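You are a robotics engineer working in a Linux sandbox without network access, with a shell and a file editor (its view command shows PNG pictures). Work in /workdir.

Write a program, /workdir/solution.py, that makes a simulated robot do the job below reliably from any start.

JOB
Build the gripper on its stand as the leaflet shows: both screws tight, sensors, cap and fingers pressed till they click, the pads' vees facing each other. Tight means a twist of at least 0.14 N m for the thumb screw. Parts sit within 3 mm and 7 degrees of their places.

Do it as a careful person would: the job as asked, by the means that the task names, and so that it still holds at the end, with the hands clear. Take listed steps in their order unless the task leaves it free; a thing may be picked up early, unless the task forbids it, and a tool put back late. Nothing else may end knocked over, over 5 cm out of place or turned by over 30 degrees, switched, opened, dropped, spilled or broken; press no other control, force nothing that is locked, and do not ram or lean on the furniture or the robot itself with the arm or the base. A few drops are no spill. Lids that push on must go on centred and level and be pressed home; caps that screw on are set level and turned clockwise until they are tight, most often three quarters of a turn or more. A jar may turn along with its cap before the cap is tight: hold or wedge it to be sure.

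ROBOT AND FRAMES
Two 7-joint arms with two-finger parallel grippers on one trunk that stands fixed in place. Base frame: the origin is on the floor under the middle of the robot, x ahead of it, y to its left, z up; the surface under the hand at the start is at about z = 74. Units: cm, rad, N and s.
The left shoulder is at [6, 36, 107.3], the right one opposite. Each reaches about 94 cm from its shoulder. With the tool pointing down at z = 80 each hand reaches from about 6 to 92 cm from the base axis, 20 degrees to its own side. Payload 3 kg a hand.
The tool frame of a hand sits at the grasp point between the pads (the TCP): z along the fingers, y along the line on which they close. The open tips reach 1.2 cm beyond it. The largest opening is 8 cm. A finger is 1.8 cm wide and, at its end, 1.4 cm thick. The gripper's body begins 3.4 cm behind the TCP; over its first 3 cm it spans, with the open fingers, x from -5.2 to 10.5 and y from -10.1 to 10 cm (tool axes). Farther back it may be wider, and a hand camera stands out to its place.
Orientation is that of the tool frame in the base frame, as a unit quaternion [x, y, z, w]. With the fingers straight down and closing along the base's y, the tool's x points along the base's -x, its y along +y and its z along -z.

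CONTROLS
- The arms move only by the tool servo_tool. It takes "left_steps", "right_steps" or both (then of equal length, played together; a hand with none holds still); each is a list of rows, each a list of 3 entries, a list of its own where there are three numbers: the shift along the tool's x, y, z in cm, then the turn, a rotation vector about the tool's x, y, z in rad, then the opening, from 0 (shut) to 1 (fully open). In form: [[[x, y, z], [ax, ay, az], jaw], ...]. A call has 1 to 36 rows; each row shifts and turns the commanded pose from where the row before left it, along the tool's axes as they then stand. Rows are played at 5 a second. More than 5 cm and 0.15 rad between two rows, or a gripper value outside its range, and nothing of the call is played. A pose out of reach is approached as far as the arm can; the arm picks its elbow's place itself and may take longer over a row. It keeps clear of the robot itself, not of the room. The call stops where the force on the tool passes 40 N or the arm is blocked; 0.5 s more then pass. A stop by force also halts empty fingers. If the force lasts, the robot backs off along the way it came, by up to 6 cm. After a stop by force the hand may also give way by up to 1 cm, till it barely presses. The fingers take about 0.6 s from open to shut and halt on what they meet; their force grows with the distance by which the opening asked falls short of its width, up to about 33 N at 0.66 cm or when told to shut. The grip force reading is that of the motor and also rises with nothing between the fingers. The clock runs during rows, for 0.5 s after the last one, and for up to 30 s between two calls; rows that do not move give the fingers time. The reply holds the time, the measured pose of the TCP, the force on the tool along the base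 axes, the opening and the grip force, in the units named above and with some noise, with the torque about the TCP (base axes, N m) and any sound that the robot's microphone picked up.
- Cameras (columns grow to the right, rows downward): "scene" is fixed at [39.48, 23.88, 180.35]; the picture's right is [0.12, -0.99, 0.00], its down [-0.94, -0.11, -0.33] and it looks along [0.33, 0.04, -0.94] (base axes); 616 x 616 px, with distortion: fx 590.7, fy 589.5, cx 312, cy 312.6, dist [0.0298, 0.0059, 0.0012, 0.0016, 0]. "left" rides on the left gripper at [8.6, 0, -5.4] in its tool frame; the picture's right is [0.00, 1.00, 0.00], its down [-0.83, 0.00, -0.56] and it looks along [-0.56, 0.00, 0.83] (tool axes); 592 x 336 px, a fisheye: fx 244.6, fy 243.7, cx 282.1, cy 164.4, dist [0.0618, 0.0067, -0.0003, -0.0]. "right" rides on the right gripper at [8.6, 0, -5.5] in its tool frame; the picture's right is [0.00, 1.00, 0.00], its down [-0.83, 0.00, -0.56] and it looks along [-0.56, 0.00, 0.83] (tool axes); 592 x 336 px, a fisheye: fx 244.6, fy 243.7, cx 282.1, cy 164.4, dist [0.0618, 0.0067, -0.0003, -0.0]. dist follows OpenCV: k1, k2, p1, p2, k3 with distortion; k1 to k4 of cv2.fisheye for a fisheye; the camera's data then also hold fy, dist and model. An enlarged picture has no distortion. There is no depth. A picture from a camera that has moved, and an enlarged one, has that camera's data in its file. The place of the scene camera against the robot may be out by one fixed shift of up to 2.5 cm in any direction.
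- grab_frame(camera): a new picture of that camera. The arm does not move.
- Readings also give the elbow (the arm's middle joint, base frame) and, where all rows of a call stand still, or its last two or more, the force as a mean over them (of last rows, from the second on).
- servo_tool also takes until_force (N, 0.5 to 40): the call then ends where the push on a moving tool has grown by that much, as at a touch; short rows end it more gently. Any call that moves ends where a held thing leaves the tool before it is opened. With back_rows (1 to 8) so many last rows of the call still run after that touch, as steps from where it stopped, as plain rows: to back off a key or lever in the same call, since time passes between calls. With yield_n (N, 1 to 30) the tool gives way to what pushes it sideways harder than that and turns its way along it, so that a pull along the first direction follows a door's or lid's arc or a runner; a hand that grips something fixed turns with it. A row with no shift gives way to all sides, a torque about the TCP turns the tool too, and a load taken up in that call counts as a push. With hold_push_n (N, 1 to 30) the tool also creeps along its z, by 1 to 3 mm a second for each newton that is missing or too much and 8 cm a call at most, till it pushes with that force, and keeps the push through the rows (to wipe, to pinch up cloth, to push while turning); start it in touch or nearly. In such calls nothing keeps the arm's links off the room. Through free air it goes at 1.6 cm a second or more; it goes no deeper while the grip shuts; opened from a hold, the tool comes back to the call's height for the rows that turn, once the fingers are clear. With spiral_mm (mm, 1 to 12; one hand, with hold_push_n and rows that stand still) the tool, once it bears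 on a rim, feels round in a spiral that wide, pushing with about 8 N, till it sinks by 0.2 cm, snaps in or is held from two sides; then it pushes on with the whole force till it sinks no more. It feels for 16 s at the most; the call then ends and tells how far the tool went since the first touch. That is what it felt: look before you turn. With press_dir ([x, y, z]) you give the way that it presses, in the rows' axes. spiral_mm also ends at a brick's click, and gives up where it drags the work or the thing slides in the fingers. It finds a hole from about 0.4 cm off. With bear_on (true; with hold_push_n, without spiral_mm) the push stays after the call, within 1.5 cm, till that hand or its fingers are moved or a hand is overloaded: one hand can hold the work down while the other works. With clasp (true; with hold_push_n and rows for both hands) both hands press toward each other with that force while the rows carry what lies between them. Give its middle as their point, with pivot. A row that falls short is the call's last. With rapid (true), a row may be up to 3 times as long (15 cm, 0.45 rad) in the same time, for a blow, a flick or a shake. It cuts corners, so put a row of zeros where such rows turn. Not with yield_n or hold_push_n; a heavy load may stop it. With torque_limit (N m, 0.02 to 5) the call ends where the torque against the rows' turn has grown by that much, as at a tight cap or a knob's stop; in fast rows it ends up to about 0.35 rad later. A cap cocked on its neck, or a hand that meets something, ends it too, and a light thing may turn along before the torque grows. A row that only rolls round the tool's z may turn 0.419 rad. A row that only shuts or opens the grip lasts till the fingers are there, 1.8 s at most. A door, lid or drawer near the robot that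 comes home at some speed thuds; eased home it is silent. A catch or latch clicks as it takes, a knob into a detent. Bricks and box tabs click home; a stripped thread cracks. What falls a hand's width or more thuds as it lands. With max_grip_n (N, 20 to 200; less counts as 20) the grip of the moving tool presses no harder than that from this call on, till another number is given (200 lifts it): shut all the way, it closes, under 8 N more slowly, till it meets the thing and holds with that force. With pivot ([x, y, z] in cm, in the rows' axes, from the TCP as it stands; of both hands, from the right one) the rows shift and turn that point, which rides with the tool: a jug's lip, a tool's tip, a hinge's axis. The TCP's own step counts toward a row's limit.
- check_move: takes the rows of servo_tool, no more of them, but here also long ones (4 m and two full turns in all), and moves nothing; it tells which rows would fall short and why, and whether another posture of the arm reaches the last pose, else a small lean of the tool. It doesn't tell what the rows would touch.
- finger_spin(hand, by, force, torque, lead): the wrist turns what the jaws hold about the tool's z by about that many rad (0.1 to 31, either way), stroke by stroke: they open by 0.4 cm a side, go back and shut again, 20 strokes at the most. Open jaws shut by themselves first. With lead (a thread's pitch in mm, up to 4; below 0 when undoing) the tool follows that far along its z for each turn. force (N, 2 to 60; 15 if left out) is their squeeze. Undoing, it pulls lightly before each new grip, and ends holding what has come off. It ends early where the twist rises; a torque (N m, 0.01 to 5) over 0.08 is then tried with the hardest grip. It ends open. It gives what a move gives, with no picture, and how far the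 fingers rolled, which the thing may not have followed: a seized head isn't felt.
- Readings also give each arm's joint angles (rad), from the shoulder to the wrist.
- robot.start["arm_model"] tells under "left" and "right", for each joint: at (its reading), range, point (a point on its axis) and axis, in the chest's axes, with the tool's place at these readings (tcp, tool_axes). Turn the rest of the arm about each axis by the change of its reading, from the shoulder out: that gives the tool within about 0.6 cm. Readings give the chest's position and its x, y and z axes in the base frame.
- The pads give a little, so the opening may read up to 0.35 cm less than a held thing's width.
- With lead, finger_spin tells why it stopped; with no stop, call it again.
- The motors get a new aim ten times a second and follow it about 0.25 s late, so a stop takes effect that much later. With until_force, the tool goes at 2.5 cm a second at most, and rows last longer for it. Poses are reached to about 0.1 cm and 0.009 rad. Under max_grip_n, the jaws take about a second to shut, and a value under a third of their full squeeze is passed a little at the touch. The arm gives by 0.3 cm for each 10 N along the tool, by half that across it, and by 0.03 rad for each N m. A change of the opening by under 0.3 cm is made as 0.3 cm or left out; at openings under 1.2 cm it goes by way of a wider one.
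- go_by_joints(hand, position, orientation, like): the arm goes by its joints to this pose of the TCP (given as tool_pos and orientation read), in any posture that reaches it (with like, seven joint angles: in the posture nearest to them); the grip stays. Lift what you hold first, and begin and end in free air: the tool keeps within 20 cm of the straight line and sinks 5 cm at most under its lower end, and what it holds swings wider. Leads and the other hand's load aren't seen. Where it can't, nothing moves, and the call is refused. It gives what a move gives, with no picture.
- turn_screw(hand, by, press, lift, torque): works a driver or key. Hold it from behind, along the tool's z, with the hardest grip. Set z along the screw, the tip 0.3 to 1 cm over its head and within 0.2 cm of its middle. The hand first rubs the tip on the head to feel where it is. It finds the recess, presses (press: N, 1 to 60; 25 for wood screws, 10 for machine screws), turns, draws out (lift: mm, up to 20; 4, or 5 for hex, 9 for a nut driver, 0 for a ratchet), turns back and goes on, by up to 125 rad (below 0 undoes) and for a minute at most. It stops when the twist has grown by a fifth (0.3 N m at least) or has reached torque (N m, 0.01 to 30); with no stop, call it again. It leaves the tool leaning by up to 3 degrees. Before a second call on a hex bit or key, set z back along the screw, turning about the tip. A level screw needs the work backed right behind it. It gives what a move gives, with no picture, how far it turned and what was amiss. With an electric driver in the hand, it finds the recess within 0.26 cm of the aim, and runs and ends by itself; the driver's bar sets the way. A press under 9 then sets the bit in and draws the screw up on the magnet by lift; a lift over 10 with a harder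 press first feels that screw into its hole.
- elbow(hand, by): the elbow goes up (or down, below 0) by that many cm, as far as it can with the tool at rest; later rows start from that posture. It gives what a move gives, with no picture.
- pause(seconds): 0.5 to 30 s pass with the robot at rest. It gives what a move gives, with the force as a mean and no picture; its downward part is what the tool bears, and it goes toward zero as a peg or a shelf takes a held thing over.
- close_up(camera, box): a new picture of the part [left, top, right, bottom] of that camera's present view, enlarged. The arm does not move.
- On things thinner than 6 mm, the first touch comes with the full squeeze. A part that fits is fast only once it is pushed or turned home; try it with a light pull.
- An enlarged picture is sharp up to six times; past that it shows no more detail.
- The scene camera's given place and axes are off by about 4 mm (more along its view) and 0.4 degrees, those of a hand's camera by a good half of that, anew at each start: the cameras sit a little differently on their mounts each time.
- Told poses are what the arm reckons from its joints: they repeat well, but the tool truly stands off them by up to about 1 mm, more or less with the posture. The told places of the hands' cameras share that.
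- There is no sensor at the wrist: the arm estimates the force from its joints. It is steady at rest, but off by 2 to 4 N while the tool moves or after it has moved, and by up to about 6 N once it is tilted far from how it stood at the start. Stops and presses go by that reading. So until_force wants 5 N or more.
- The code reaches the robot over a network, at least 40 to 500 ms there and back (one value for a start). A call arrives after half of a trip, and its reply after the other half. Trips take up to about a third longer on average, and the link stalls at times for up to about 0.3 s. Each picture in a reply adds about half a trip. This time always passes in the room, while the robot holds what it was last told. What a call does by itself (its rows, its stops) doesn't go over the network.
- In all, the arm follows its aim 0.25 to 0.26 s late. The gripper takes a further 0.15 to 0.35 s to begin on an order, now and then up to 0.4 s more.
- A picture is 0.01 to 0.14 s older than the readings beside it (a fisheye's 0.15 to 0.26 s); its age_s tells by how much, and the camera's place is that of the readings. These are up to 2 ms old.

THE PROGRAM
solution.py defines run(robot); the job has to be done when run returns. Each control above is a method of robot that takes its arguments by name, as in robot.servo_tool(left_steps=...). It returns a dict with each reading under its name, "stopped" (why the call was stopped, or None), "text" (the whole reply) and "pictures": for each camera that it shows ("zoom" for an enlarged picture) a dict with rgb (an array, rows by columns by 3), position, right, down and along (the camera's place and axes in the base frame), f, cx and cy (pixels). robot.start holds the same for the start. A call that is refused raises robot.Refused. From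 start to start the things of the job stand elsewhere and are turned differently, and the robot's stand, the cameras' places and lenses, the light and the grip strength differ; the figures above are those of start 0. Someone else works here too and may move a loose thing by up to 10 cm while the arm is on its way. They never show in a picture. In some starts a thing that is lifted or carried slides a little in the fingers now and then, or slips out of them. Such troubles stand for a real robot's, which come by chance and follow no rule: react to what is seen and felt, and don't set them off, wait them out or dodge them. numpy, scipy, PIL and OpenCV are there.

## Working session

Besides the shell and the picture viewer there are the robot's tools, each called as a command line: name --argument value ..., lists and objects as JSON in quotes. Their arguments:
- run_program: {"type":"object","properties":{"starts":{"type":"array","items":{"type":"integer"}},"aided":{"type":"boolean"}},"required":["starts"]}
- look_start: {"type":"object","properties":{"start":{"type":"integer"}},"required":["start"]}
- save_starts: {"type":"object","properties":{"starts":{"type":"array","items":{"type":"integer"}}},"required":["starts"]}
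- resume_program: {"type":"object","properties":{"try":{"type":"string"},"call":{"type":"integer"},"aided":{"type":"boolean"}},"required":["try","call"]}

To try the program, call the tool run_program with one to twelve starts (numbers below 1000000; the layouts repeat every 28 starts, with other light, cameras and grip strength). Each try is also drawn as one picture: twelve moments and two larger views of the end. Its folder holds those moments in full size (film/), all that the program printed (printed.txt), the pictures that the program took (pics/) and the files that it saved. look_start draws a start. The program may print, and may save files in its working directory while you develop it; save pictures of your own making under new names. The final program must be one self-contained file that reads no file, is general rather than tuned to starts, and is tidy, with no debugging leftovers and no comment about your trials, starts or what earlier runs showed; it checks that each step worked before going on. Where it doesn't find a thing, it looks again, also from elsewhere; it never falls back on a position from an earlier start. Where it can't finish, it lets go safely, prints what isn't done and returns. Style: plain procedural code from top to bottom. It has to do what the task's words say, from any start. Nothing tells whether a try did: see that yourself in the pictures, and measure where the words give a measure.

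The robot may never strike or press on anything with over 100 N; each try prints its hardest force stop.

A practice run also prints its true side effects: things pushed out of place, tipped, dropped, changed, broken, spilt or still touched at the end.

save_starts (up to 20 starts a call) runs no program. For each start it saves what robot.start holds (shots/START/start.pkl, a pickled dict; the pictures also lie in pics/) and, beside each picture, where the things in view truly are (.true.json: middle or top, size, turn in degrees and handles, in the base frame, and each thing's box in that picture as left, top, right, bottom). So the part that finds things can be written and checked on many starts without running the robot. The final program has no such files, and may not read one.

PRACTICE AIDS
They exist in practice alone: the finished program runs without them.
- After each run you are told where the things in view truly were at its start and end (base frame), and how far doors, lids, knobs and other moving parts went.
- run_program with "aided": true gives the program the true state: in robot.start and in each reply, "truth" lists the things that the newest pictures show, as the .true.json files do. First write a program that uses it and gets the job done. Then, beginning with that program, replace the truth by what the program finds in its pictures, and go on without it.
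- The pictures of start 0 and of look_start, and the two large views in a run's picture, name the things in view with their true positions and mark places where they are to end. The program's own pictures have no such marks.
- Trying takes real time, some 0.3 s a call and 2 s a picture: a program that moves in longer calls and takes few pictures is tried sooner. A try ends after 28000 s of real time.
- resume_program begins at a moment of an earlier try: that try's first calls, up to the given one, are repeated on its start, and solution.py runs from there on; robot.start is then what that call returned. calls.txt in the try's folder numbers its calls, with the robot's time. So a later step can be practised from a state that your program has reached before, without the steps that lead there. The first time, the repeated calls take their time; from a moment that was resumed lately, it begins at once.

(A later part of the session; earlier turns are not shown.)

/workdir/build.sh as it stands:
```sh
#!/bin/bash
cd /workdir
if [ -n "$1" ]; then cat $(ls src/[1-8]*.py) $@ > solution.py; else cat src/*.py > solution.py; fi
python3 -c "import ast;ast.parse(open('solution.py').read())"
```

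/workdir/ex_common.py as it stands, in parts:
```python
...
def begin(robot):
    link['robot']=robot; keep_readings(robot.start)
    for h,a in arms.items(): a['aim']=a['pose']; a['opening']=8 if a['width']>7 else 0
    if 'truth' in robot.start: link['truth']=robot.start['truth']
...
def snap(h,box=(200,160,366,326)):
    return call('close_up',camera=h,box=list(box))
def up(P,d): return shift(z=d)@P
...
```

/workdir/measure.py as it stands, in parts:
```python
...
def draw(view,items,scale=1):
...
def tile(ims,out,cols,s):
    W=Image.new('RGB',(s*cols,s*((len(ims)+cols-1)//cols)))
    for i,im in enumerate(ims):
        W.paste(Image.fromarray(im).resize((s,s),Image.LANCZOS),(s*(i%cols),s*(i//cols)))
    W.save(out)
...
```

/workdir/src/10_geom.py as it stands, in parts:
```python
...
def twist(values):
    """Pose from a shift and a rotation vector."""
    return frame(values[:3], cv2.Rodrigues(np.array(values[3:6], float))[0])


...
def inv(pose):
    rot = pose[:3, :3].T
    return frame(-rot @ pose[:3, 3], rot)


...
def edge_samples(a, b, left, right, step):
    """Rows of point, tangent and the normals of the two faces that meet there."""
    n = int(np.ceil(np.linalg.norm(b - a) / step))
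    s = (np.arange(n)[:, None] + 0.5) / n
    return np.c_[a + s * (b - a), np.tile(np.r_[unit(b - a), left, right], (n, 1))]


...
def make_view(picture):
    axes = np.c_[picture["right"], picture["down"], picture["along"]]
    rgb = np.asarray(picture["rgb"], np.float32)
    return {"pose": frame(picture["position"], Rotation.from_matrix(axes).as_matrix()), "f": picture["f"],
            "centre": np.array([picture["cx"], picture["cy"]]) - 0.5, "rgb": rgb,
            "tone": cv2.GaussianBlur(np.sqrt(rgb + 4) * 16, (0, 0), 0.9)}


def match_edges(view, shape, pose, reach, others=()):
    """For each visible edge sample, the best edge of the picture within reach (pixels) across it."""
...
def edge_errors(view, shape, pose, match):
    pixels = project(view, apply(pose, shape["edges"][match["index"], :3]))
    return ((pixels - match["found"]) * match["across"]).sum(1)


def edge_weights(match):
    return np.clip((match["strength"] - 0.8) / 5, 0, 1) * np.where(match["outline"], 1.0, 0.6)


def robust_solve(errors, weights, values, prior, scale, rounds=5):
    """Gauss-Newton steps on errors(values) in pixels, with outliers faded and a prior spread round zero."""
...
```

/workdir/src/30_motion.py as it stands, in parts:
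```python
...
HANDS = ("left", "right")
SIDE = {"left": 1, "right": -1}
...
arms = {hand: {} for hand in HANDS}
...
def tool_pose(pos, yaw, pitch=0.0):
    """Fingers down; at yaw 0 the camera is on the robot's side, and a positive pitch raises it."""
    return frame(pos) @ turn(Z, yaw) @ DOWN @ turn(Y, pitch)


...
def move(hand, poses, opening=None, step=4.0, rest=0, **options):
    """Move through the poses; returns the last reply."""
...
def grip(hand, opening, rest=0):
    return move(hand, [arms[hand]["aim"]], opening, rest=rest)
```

View /workdir/pics/m0.png

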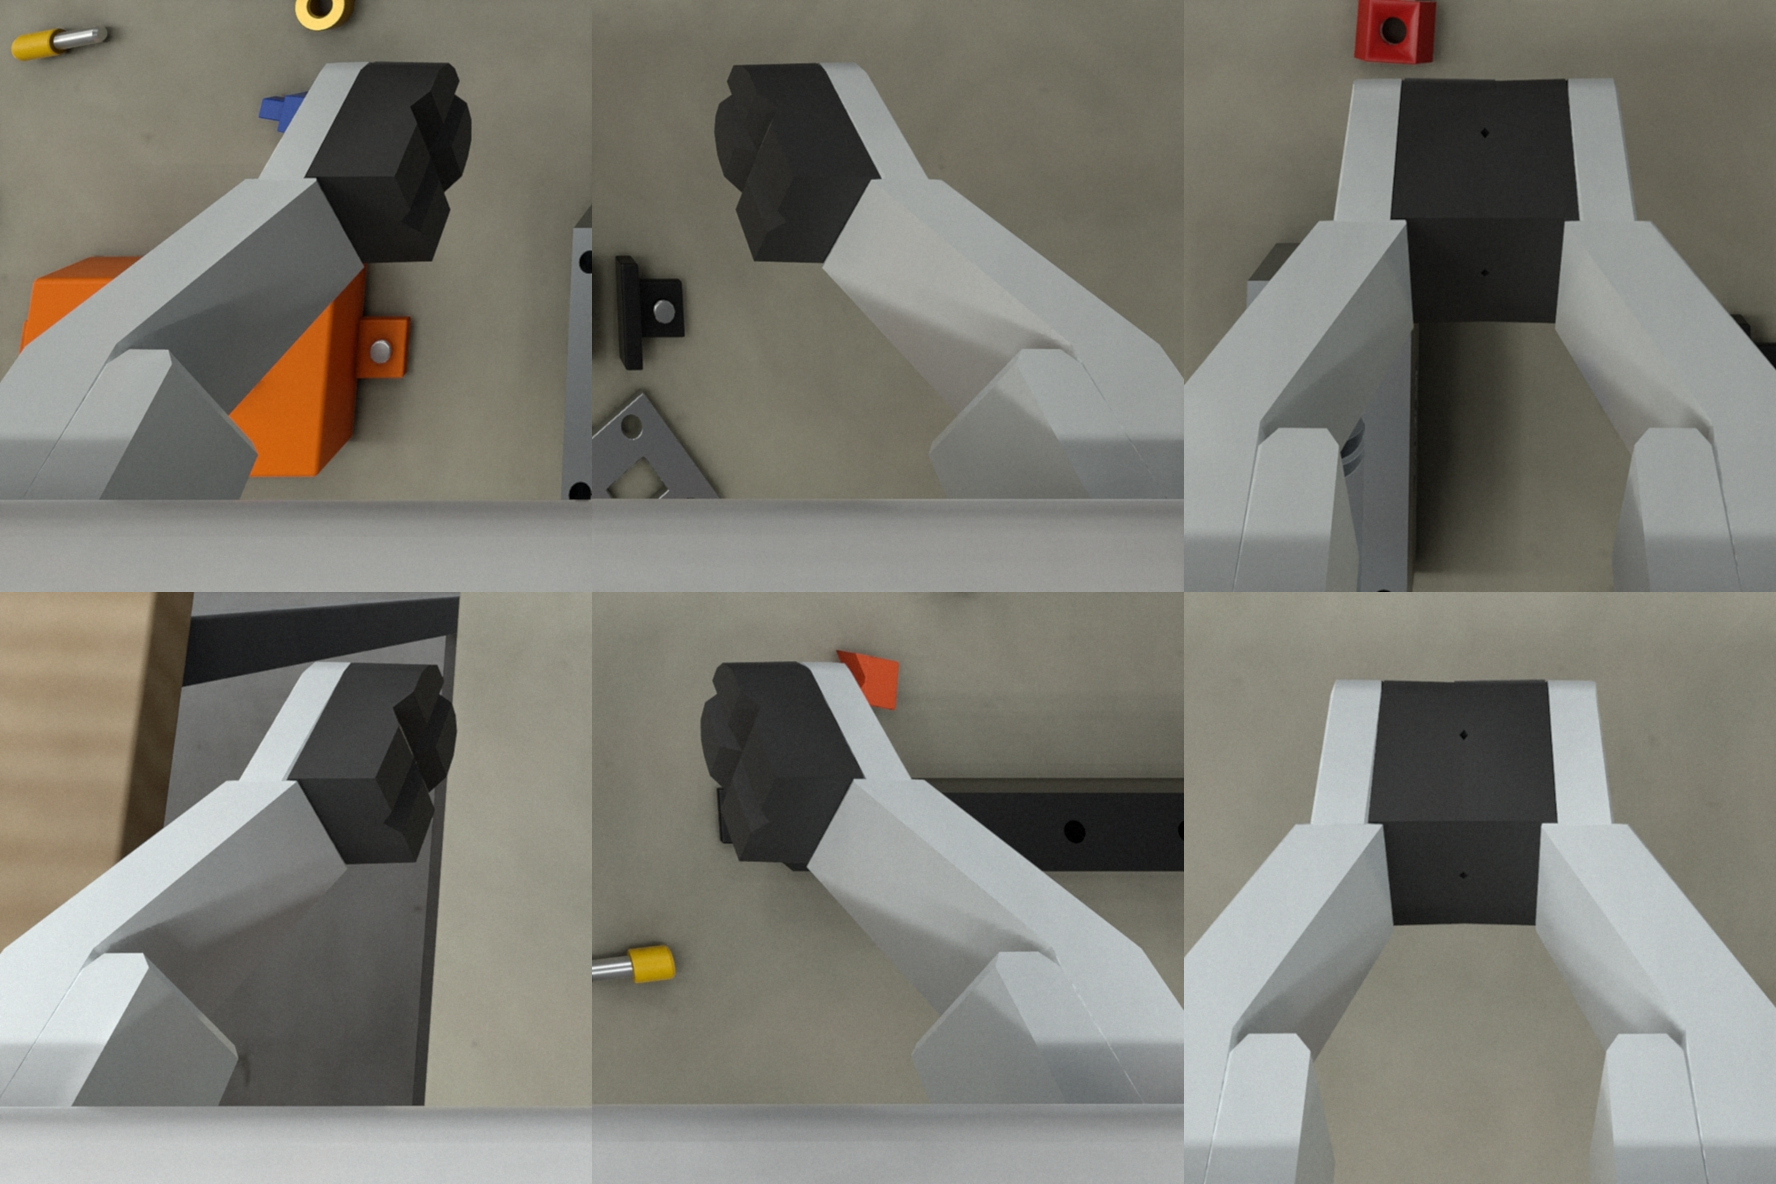

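```bash
cd /workdir; cat > fingfit.py <<'EOF'
from measure import *
import glob
def segs(q):
    a,z0,y1,y2,y1b,y2b,tx,tz,ly0,lx1,ly1,by0,bx1,by1,hx,hz,t0,t1=q
    return [((a,y1,z0+.1),(a,y1b,.6)),((a,y2,z0+.1),(a,y2b,.6)),((tx,.25,tz),(tx,1.3,tz)),((-a,.15,z0),(-a,.75,z0)),
            ((a+.03,ly0,z0-.1),(lx1,ly1,-2.1)),((-a,by0,z0-.1),(-bx1,by1,-1.9)),((-.7,t0,z0),(.6,t1,z0)),((a,1.0,z0),(a,1.35,z0)),((a,.15,z0),(a,.8,z0))],((hx,-3,hz),(hx,3,hz))
def shape(q,w):
    s,body=segs(q)
    L=[np.array(g)*[1,k,1]+[0,k*w/2,0] for g in s for k in(1,-1)]+[np.array(body)]
    e=np.vstack([edge_samples(l[0],l[1],X,X,10*np.linalg.norm(l[1]-l[0])/119) for l in L])
    return {'solids':[],'edges':e,'sharp':np.ones(len(e),bool),'middle':np.zeros(3),'radius':0}
q0=np.array([.875,-.68,.86,1.42,.85,1.38,.7,1.08,1.6,1.0,2.4,.9,1.0,1.55,1.4,-3.5,.82,.82])
cams=[]
for f in sorted(glob.glob('runs/010_*/D.pkl')):
    D=pickle.load(open(f,'rb'))
    for h in D:
        cams.append([(dict(make_view(p),pose=inv(P)@make_view(p)['pose']),round(w)) for P,w,p in D[h]])
nq=len(q0); val=np.zeros(nq+6*len(cams))
pr=np.r_[.05,.3,np.full(nq-2,.2),np.tile([.12,.12,.2,.004,.004,.004],len(cams))]; pr[6]=.05; pr[14]=.1
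def unpack(val):
    S={w:shape(q0+val[:nq],w) for w in(0,8)}
    return [(dict(v,pose=v['pose']@twist(val[nq+6*i:nq+6*i+6])),S[w]) for i,c in enumerate(cams) for v,w in c]
I=np.eye(4)
for it,reach in enumerate((30,22,15,10,10,6,4,3,3)):
    ms=[match_edges(v,s,I,reach) for v,s in unpack(val)]
    err=lambda val: np.concatenate([edge_errors(v,s,I,m) for (v,s),m in zip(unpack(val),ms)])
    p=pr.copy()
    if it<3: p[:nq]=.003
    val=robust_solve(err,np.concatenate([edge_weights(m) for m in ms]),val,p,reach/3)
    print(reach,np.median(abs(err(val))))
print(np.round(q0+val[:nq],3).tolist()); print(np.round(val[nq:].reshape(-1,6)*[10,10,10,57,57,57],2)); 
s,b=segs(q0+val[:nq]); print(np.round(s,3).tolist(),np.round(b,3).tolist())
tile([draw(v,[(s,I)]) for v,s in unpack(val)[:6]],'pics/m0.png',3,500)
print([np.round(c[0][0]['pose'][:3,3],2) for c in cams])
EOF
python3 fingfit.py
```

```text
30 3.672903152533137
22 3.005381749772442
15 2.5792911180610516
10 0.7113550232103245
10 0.7237323697772534
6 0.7048864636338155
4 0.6815455347690835
3 0.6746527698879201
3 0.6722249323517131
[0.848, -0.602, 0.807, 1.283, 0.808, 1.274, 0.694, 1.008, 1.44, 0.985, 2.261, 0.686, 1.026, 1.42, 1.401, -3.396, 0.68, 0.679]
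[[ 1.08  1.55  3.35 -0.03 -0.09  0.05]
 [ 1.19  0.22  3.41  0.06 -0.47  0.17]
 [-0.2   2.4   4.11 -0.06 -0.1   0.23]
 [ 1.55  0.83  1.37 -0.07 -0.09  0.  ]
 [-0.36  2.38 -0.23 -0.16 -0.03 -0.07]
 [-0.73  1.35  1.42 -0.06 -0.16 -0.07]
 [ 1.52  3.81  4.51 -0.04  0.19  0.2 ]
 [ 0.15  2.69  7.59  0.01 -0.3   0.2 ]
 [ 0.79  0.79  4.16 -0.07  0.13 -0.21]
 [ 1.48  2.32  4.02 -0.09 -0.09  0.31]
 [-0.55  0.44  1.34 -0.07  0.09 -0.11]
 [ 1.96 -0.2   1.44 -0.01 -0.11  0.16]]
[[[0.848, 0.807, -0.502], [0.848, 0.808, 0.6]], [[0.848, 1.283, -0.502], [0.848, 1.274, 0.6]], [[0.694, 0.25, 1.008], [0.694, 1.3, 1.008]], [[-0.848, 0.15, -0.602], [-0.848, 0.75, -0.602]], [[0.878, 1.44, -0.702], [0.985, 2.261, -2.1]], [[-0.848, 0.686, -0.702], [-1.026, 1.42, -1.9]], [[-0.7, 0.68, -0.602], [0.6, 0.679, -0.602]], [[0.848, 1.0, -0.602], [0.848, 1.35, -0.602]], [[0.848, 0.15, -0.602], [0.848, 0.8, -0.602]]] [[1.401, -3.0, -3.396], [1.401, 3.0, -3.396]]
[array([ 8.54,  0.03, -5.45]), array([ 8.53,  0.02, -5.45]), array([ 8.57, -0.01, -5.45]), array([ 8.59, -0.02, -5.41]), array([ 8.6 , -0.01, -5.44]), array([ 8.58,  0.06, -5.43]), array([ 8.57, -0.05, -5.44]), array([ 8.6 , -0.01, -5.42]), array([ 8.57,  0.01, -5.45]), array([ 8.53,  0.02, -5.5 ]), array([ 8.56, -0.03, -5.45]), array([ 8.57, -0.04, -5.44])]
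```

View /workdir/pics/m0.png

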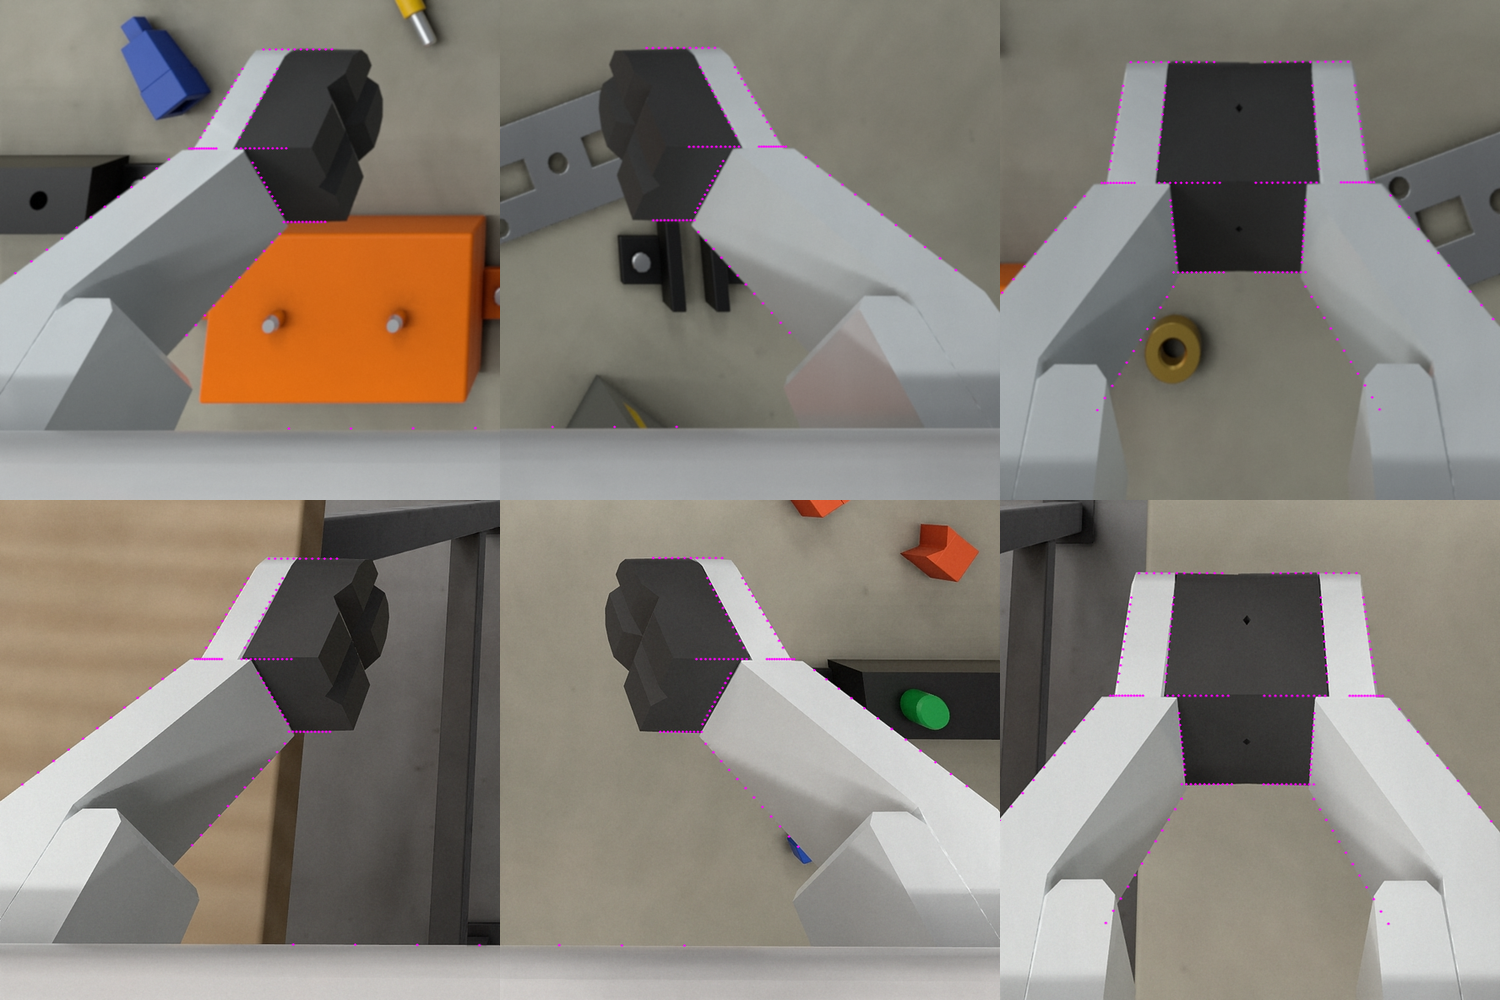

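```bash
cd /workdir; cat > ex.py <<'EOF'
def pic(h,b): return (arms[h]['pose'],arms[h]['width'],snap(h,b)['pictures']['zoom'])
def run(robot):
    begin(robot); D={}
    cap=[t for t in robot.start['truth'] if 'cap' in t['name']][0]['centre']; S=np.array([cap[0]+5.3,cap[1]+36,77]); D['S']=S
    D['survey']=[]
    for h in HANDS: move(h,[tool_pose([50,SIDE[h]*42,110],0)],8)
    for h,ys in (('left',(48,20)),('right',(-36,-8))):
        for y in ys:
            move(h,[tool_pose([81,y,112],0,22)],rest=2); D['survey'].append(pic(h,(170,0,395,225))); print(arms[h]['pose'][:3,3])
        move(h,[tool_pose([68,SIDE[h]*30,104],0,22)],rest=2)
        D[h,'f']=[pic(h,b) for b in [(110,215,230,335),(335,215,455,335)]]
        grip(h,2,2); D[h,'f'].append(pic(h,(215,200,350,335))); grip(h,8)
        D[h]=[]
        for yaw,pitch,d in [(-75,0,14),(-25,0,14),(25,0,14),(75,0,14),(40,30,19),(-10,25,16),(-50,30,19),(-20,-15,20),(0,10,26)]:
            P=tool_pose([0,0,0],yaw-SIDE[h]*25,pitch); P[:3,3]=S-P[:3,:3]@(np.array([8.6,0,-5.45])+(d+3)*np.array([-.47,0,.883]))
            if P[2,3]<83: P[2,3]=83
            move(h,[P],rest=2); print(np.round(arms[h]['pose'][:3,3]-P[:3,3],1))
            D[h].append(pic(h,(170,20,395,245)))
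        move(h,[up(arms[h]['aim'],6),tool_pose([50,SIDE[h]*42,110],0)])
    pickle.dump(D,open('D.pkl','wb'))
EOF
./build.sh ex_common.py ex.py
```

```text
(no output)
```

run_program --starts '[13,22,27,6]' --aided true

```text
start 13: the program ran to its end; ended at 84 s after 60 calls; force stops 0; side effects: none; picture: runs/011_start13/film.png
truly, at the start (base frame, cm): gripper housing middle [82.0, 29.4, 76.4], turned -83.0 degrees; steel piston middle [81.5, -9.0, 75.8], turned 151.0 degrees; brass bush middle [60.8, 5.1, 74.5], turned 59.0 degrees; red wedge middle [77.1, 13.4, 74.6], turned 129.0 degrees; base jaw middle [72.9, -25.7, 75.6], turned -18.0 degrees; orange vee pad middle [79.7, -33.3, 74.9], turned -92.0 degrees; base jaw middle [76.0, -39.4, 75.6], turned -62.0 degrees; orange vee pad middle [58.0, -22.8, 74.9], turned 66.0 degrees; cover plate middle [71.2, 27.3, 75.4], turned -87.0 degrees; blue finger middle [62.6, -8.1, 74.9], turned 16.0 degrees; blue finger middle [79.9, -17.1, 74.9], turned -103.0 degrees; thumb screw middle [56.1, -35.8, 74.8], turned -107.0 degrees; yellow sensor middle [57.6, -12.8, 74.6], turned 159.0 degrees; thumb screw middle [55.7, -1.4, 74.8], turned -108.0 degrees; yellow sensor middle [72.6, -46.9, 74.6], turned 175.0 degrees; grease cap middle [66.7, -41.0, 77.0], turned -90.0 degrees
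truly, at the end (base frame, cm): gripper housing middle [82.0, 29.4, 76.4], turned -83.0 degrees; steel piston middle [81.5, -9.0, 75.8], turned 151.0 degrees; brass bush middle [60.8, 5.1, 74.5], turned 59.0 degrees; red wedge middle [77.1, 13.4, 74.6], turned 129.0 degrees; base jaw middle [72.9, -25.7, 75.6], turned -18.0 degrees; orange vee pad middle [79.7, -33.3, 74.9], turned -92.0 degrees; base jaw middle [76.0, -39.4, 75.6], turned -62.0 degrees; orange vee pad middle [58.0, -22.8, 74.9], turned 66.0 degrees; cover plate middle [71.2, 27.3, 75.4], turned -87.0 degrees; blue finger middle [62.6, -8.1, 74.9], turned 16.0 degrees; blue finger middle [79.9, -17.1, 74.9], turned -103.0 degrees; thumb screw middle [56.1, -35.8, 74.8], turned -107.0 degrees; yellow sensor middle [57.6, -12.8, 74.6], turned 159.0 degrees; thumb screw middle [55.7, -1.4, 74.8], turned -108.0 degrees; yellow sensor middle [72.6, -46.9, 74.6], turned 175.0 degrees; grease cap middle [66.7, -41.0, 77.0], turned -90.0 degrees
[ 74.36  46.65 111.56]
[ 74.34  45.68 111.51]
[ 0.  -0.   0.1]
[ 0.1 -0.   0.1]
[ 0.1 -0.   0.1]
[ 0.1 -0.   0.1]
[-3.5 -0.7 -2.3]
[-1.9  3.3  0.3]
[ 0.4  6.  -2.3]
[-0.  0. -0.]
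[-0.2  0.2 -0.1]
[ 74.89 -37.18 111.62]
[ 74.9  -36.55 111.54]
[ -1.7 -10.6   7.2]
[ -1.8 -11.1   7.2]
[ -1.6 -11.6   7.2]
[ -1.1 -11.7   7.2]
[ -3.5 -16.1   3.8]
[ -5.6 -12.3   6.4]
[-6.2 -8.8  3.8]
[  4.7 -10.6   3. ]
[  0.1 -10.5  -4. ]

start 22: the program ran to its end; ended at 62 s after 60 calls; force stops 0; side effects: none; picture: runs/011_start22/film.png
truly, at the start (base frame, cm): gripper housing middle [75.0, 10.5, 76.4], turned 102.0 degrees; steel piston middle [60.8, 13.8, 75.8], turned 19.0 degrees; brass bush middle [58.1, -16.2, 74.5], turned -149.0 degrees; red wedge middle [64.7, 20.8, 74.6], turned 149.0 degrees; base jaw middle [81.5, -30.5, 75.6], turned 6.0 degrees; orange vee pad middle [74.5, -28.1, 74.9], turned -103.0 degrees; base jaw middle [57.8, -0.4, 75.6], turned -23.0 degrees; orange vee pad middle [59.4, -36.3, 74.9], turned -165.0 degrees; cover plate middle [60.1, 31.4, 74.2], turned -62.0 degrees; blue finger middle [80.0, -10.2, 74.9], turned -113.0 degrees; blue finger middle [81.1, -20.8, 74.9], turned 124.0 degrees; thumb screw middle [73.0, -42.8, 74.8], turned -56.0 degrees; yellow sensor middle [63.5, -0.5, 74.6], turned -139.0 degrees; thumb screw middle [53.0, 1.4, 74.8], turned -141.0 degrees; yellow sensor middle [70.9, -36.1, 74.6], turned 40.0 degrees; grease cap middle [66.7, -41.0, 77.0], turned -90.0 degrees
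truly, at the end (base frame, cm): gripper housing middle [75.0, 10.5, 76.4], turned 102.0 degrees; steel piston middle [60.8, 13.8, 75.8], turned 19.0 degrees; brass bush middle [58.1, -16.2, 74.5], turned -149.0 degrees; red wedge middle [64.7, 20.8, 74.6], turned 149.0 degrees; base jaw middle [81.5, -30.5, 75.6], turned 6.0 degrees; orange vee pad middle [74.5, -28.1, 74.9], turned -103.0 degrees; base jaw middle [57.8, -0.4, 75.6], turned -23.0 degrees; orange vee pad middle [59.4, -36.3, 74.9], turned -165.0 degrees; cover plate middle [60.1, 31.4, 74.2], turned -62.0 degrees; blue finger middle [80.0, -10.2, 74.9], turned -113.0 degrees; blue finger middle [81.1, -20.8, 74.9], turned 124.0 degrees; thumb screw middle [73.0, -42.8, 74.8], turned -56.0 degrees; yellow sensor middle [63.5, -0.5, 74.6], turned -139.0 degrees; thumb screw middle [53.0, 1.4, 74.8], turned -141.0 degrees; yellow sensor middle [70.9, -36.1, 74.6], turned 40.0 degrees; grease cap middle [66.7, -41.0, 77.0], turned -90.0 degrees
[ 74.35  46.71 111.49]
[ 74.42  45.66 111.5 ]
[-0.1  0.1 -0.1]
[-0.1  0.  -0.1]
[-0.1  0.1 -0.1]
[-0.1  0.1 -0.1]
[-3.6 -0.6 -2.4]
[-2.   3.4  0.2]
[ 0.1  6.1 -2.4]
[-0.  0.  0.]
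[-0.2  0.1  0. ]
[ 74.88 -37.19 111.68]
[ 74.9  -36.61 111.63]
[ -1.8 -10.9   7.7]
[ -2.1 -11.3   7.7]
[ -1.8 -11.8   7.7]
[ -1.3 -11.9   7.7]
[ -3.8 -16.3   4.2]
[ -5.8 -12.5   6.8]
[-6.4 -9.   4.2]
[  4.5 -10.8   3.4]
[ -0.1 -10.7  -3.5]

start 27: the program ran to its end; ended at 58 s after 60 calls; force stops 0; side effects: none; picture: runs/011_start27/film.png
truly, at the start (base frame, cm): gripper housing middle [78.9, 9.8, 76.4], turned 104.0 degrees; steel piston middle [67.5, 10.6, 75.8], turned 133.0 degrees; brass bush middle [66.0, 4.5, 74.5], turned -56.0 degrees; red wedge middle [71.3, 38.4, 74.6], turned 62.0 degrees; base jaw middle [62.7, -11.9, 75.6], turned 152.0 degrees; orange vee pad middle [57.3, -37.2, 74.9], turned -120.0 degrees; base jaw middle [84.6, -23.0, 75.6], turned -121.0 degrees; orange vee pad middle [78.7, -20.8, 74.9], turned -136.0 degrees; cover plate middle [78.1, 26.4, 74.2], turned -113.0 degrees; blue finger middle [71.2, -33.5, 74.9], turned -151.0 degrees; blue finger middle [59.6, -26.2, 74.9], turned 125.0 degrees; thumb screw middle [75.8, -42.6, 74.7], turned -112.0 degrees; yellow sensor middle [81.4, -2.7, 74.6], turned 103.0 degrees; thumb screw middle [78.2, -8.3, 74.7], turned 128.0 degrees; yellow sensor middle [58.8, 1.5, 74.6], turned 40.0 degrees; grease cap middle [66.7, -41.0, 77.0], turned -90.0 degrees
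truly, at the end (base frame, cm): gripper housing middle [78.9, 9.8, 76.4], turned 104.0 degrees; steel piston middle [67.5, 10.6, 75.8], turned 133.0 degrees; brass bush middle [66.0, 4.5, 74.5], turned -56.0 degrees; red wedge middle [71.3, 38.4, 74.6], turned 62.0 degrees; base jaw middle [62.7, -11.9, 75.6], turned 152.0 degrees; orange vee pad middle [57.3, -37.2, 74.9], turned -120.0 degrees; base jaw middle [84.6, -23.0, 75.6], turned -121.0 degrees; orange vee pad middle [78.7, -20.8, 74.9], turned -136.0 degrees; cover plate middle [78.1, 26.4, 74.2], turned -113.0 degrees; blue finger middle [71.2, -33.5, 74.9], turned -151.0 degrees; blue finger middle [59.6, -26.2, 74.9], turned 125.0 degrees; thumb screw middle [75.8, -42.6, 74.7], turned -112.0 degrees; yellow sensor middle [81.4, -2.7, 74.6], turned 103.0 degrees; thumb screw middle [78.2, -8.3, 74.7], turned 128.0 degrees; yellow sensor middle [58.8, 1.5, 74.6], turned 40.0 degrees; grease cap middle [66.7, -41.0, 77.0], turned -90.0 degrees
[ 74.31  46.75 111.52]
[ 74.39  45.75 111.49]
[ 0.2  0.  -0.2]
[ 0.2  0.  -0.1]
[ 0.2  0.  -0.1]
[ 0.2  0.  -0.1]
[-3.4 -0.6 -2.5]
[-1.8  3.4  0. ]
[ 0.4  6.1 -2.5]
[-0.   0.1  0.1]
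[-0.2  0.2 -0. ]
[ 74.79 -37.2  111.61]
[ 74.93 -35.98 111.53]
[ -1.6 -10.5   7.3]
[ -1.8 -11.    7.3]
[ -1.6 -11.4   7.3]
[ -1.1 -11.6   7.3]
[ -3.5 -15.9   3.9]
[ -5.6 -12.1   6.5]
[-6.2 -8.7  3.9]
[  4.7 -10.5   3.1]
[  0.1 -10.4  -3.9]

start 6: the program ran to its end; ended at 67 s after 60 calls; force stops 0; side effects: none; picture: runs/011_start6/film.png
truly, at the start (base frame, cm): gripper housing middle [84.7, 36.8, 76.4], turned 94.0 degrees; steel piston middle [65.2, -1.9, 75.8], turned 74.0 degrees; brass bush middle [60.2, 1.6, 74.5], turned 59.0 degrees; red wedge middle [55.8, 5.6, 74.6], turned 87.0 degrees; base jaw middle [67.7, 21.3, 75.6], turned -32.0 degrees; orange vee pad middle [80.9, 7.5, 74.9], turned -87.0 degrees; base jaw middle [77.5, -5.2, 75.6], turned -167.0 degrees; orange vee pad middle [81.3, -10.4, 74.9], turned -112.0 degrees; cover plate middle [60.8, 41.6, 74.2], turned -118.0 degrees; blue finger middle [67.1, 13.8, 74.9], turned -121.0 degrees; blue finger middle [60.9, -23.7, 74.9], turned 77.0 degrees; thumb screw middle [69.7, -13.0, 74.8], turned -109.0 degrees; yellow sensor middle [78.4, -16.0, 74.6], turned 154.0 degrees; thumb screw middle [80.3, -27.0, 74.8], turned -101.0 degrees; yellow sensor middle [72.2, -21.8, 74.6], turned -129.0 degrees; grease cap middle [66.7, -31.0, 77.0], turned -90.0 degrees
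truly, at the end (base frame, cm): gripper housing middle [84.7, 36.8, 76.4], turned 94.0 degrees; steel piston middle [65.2, -1.9, 75.8], turned 74.0 degrees; brass bush middle [60.2, 1.6, 74.5], turned 59.0 degrees; red wedge middle [55.8, 5.6, 74.6], turned 87.0 degrees; base jaw middle [67.7, 21.3, 75.6], turned -32.0 degrees; orange vee pad middle [80.9, 7.5, 74.9], turned -87.0 degrees; base jaw middle [77.5, -5.2, 75.6], turned -167.0 degrees; orange vee pad middle [81.3, -10.4, 74.9], turned -112.0 degrees; cover plate middle [60.8, 41.6, 74.2], turned -118.0 degrees; blue finger middle [67.1, 13.8, 74.9], turned -121.0 degrees; blue finger middle [60.9, -23.7, 74.9], turned 77.0 degrees; thumb screw middle [69.7, -13.0, 74.8], turned -109.0 degrees; yellow sensor middle [78.4, -16.0, 74.6], turned 154.0 degrees; thumb screw middle [80.3, -27.0, 74.8], turned -101.0 degrees; yellow sensor middle [72.2, -21.8, 74.6], turned -129.0 degrees; grease cap middle [66.7, -31.0, 77.0], turned -90.0 degrees
[ 74.3   46.65 111.56]
[ 74.63  44.8  111.51]
[-0.1 -0.  -0. ]
[-0.1  0.  -0. ]
[-0.1  0.  -0.1]
[-0.1 -0.1 -0.1]
[-2.  -0.3 -1.3]
[-0.4  3.6  1.2]
[ 1.7  6.3 -1.4]
[ 0.   0.1 -0. ]
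[ 0.   0.1 -0. ]
[ 74.9  -37.18 111.57]
[ 74.92 -36.52 111.57]
[-0.1 -0.  -0. ]
[-0.1 -0.  -0. ]
[-0.  0. -0.]
[-0.1 -0.1  0.1]
[-2.1 -3.4 -2.5]
[-4.2  0.3  0. ]
[-4.8  3.7 -2.5]
[-0. -0. -0.]
[-0.1  0.  -0.2]
```

```bash
cd /workdir; python3 - <<'EOF'
from measure import *
import glob
ims=[]
for f in sorted(glob.glob('runs/011_*/D.pkl')):
    D=pickle.load(open(f,'rb')); s=D['survey']
    ims+=[s[i][2]['rgb'] for i in (2,3,1,0)]
tile(ims[:12],'pics/m0.png',4,480)
EOF
```

```text
(no output)
```

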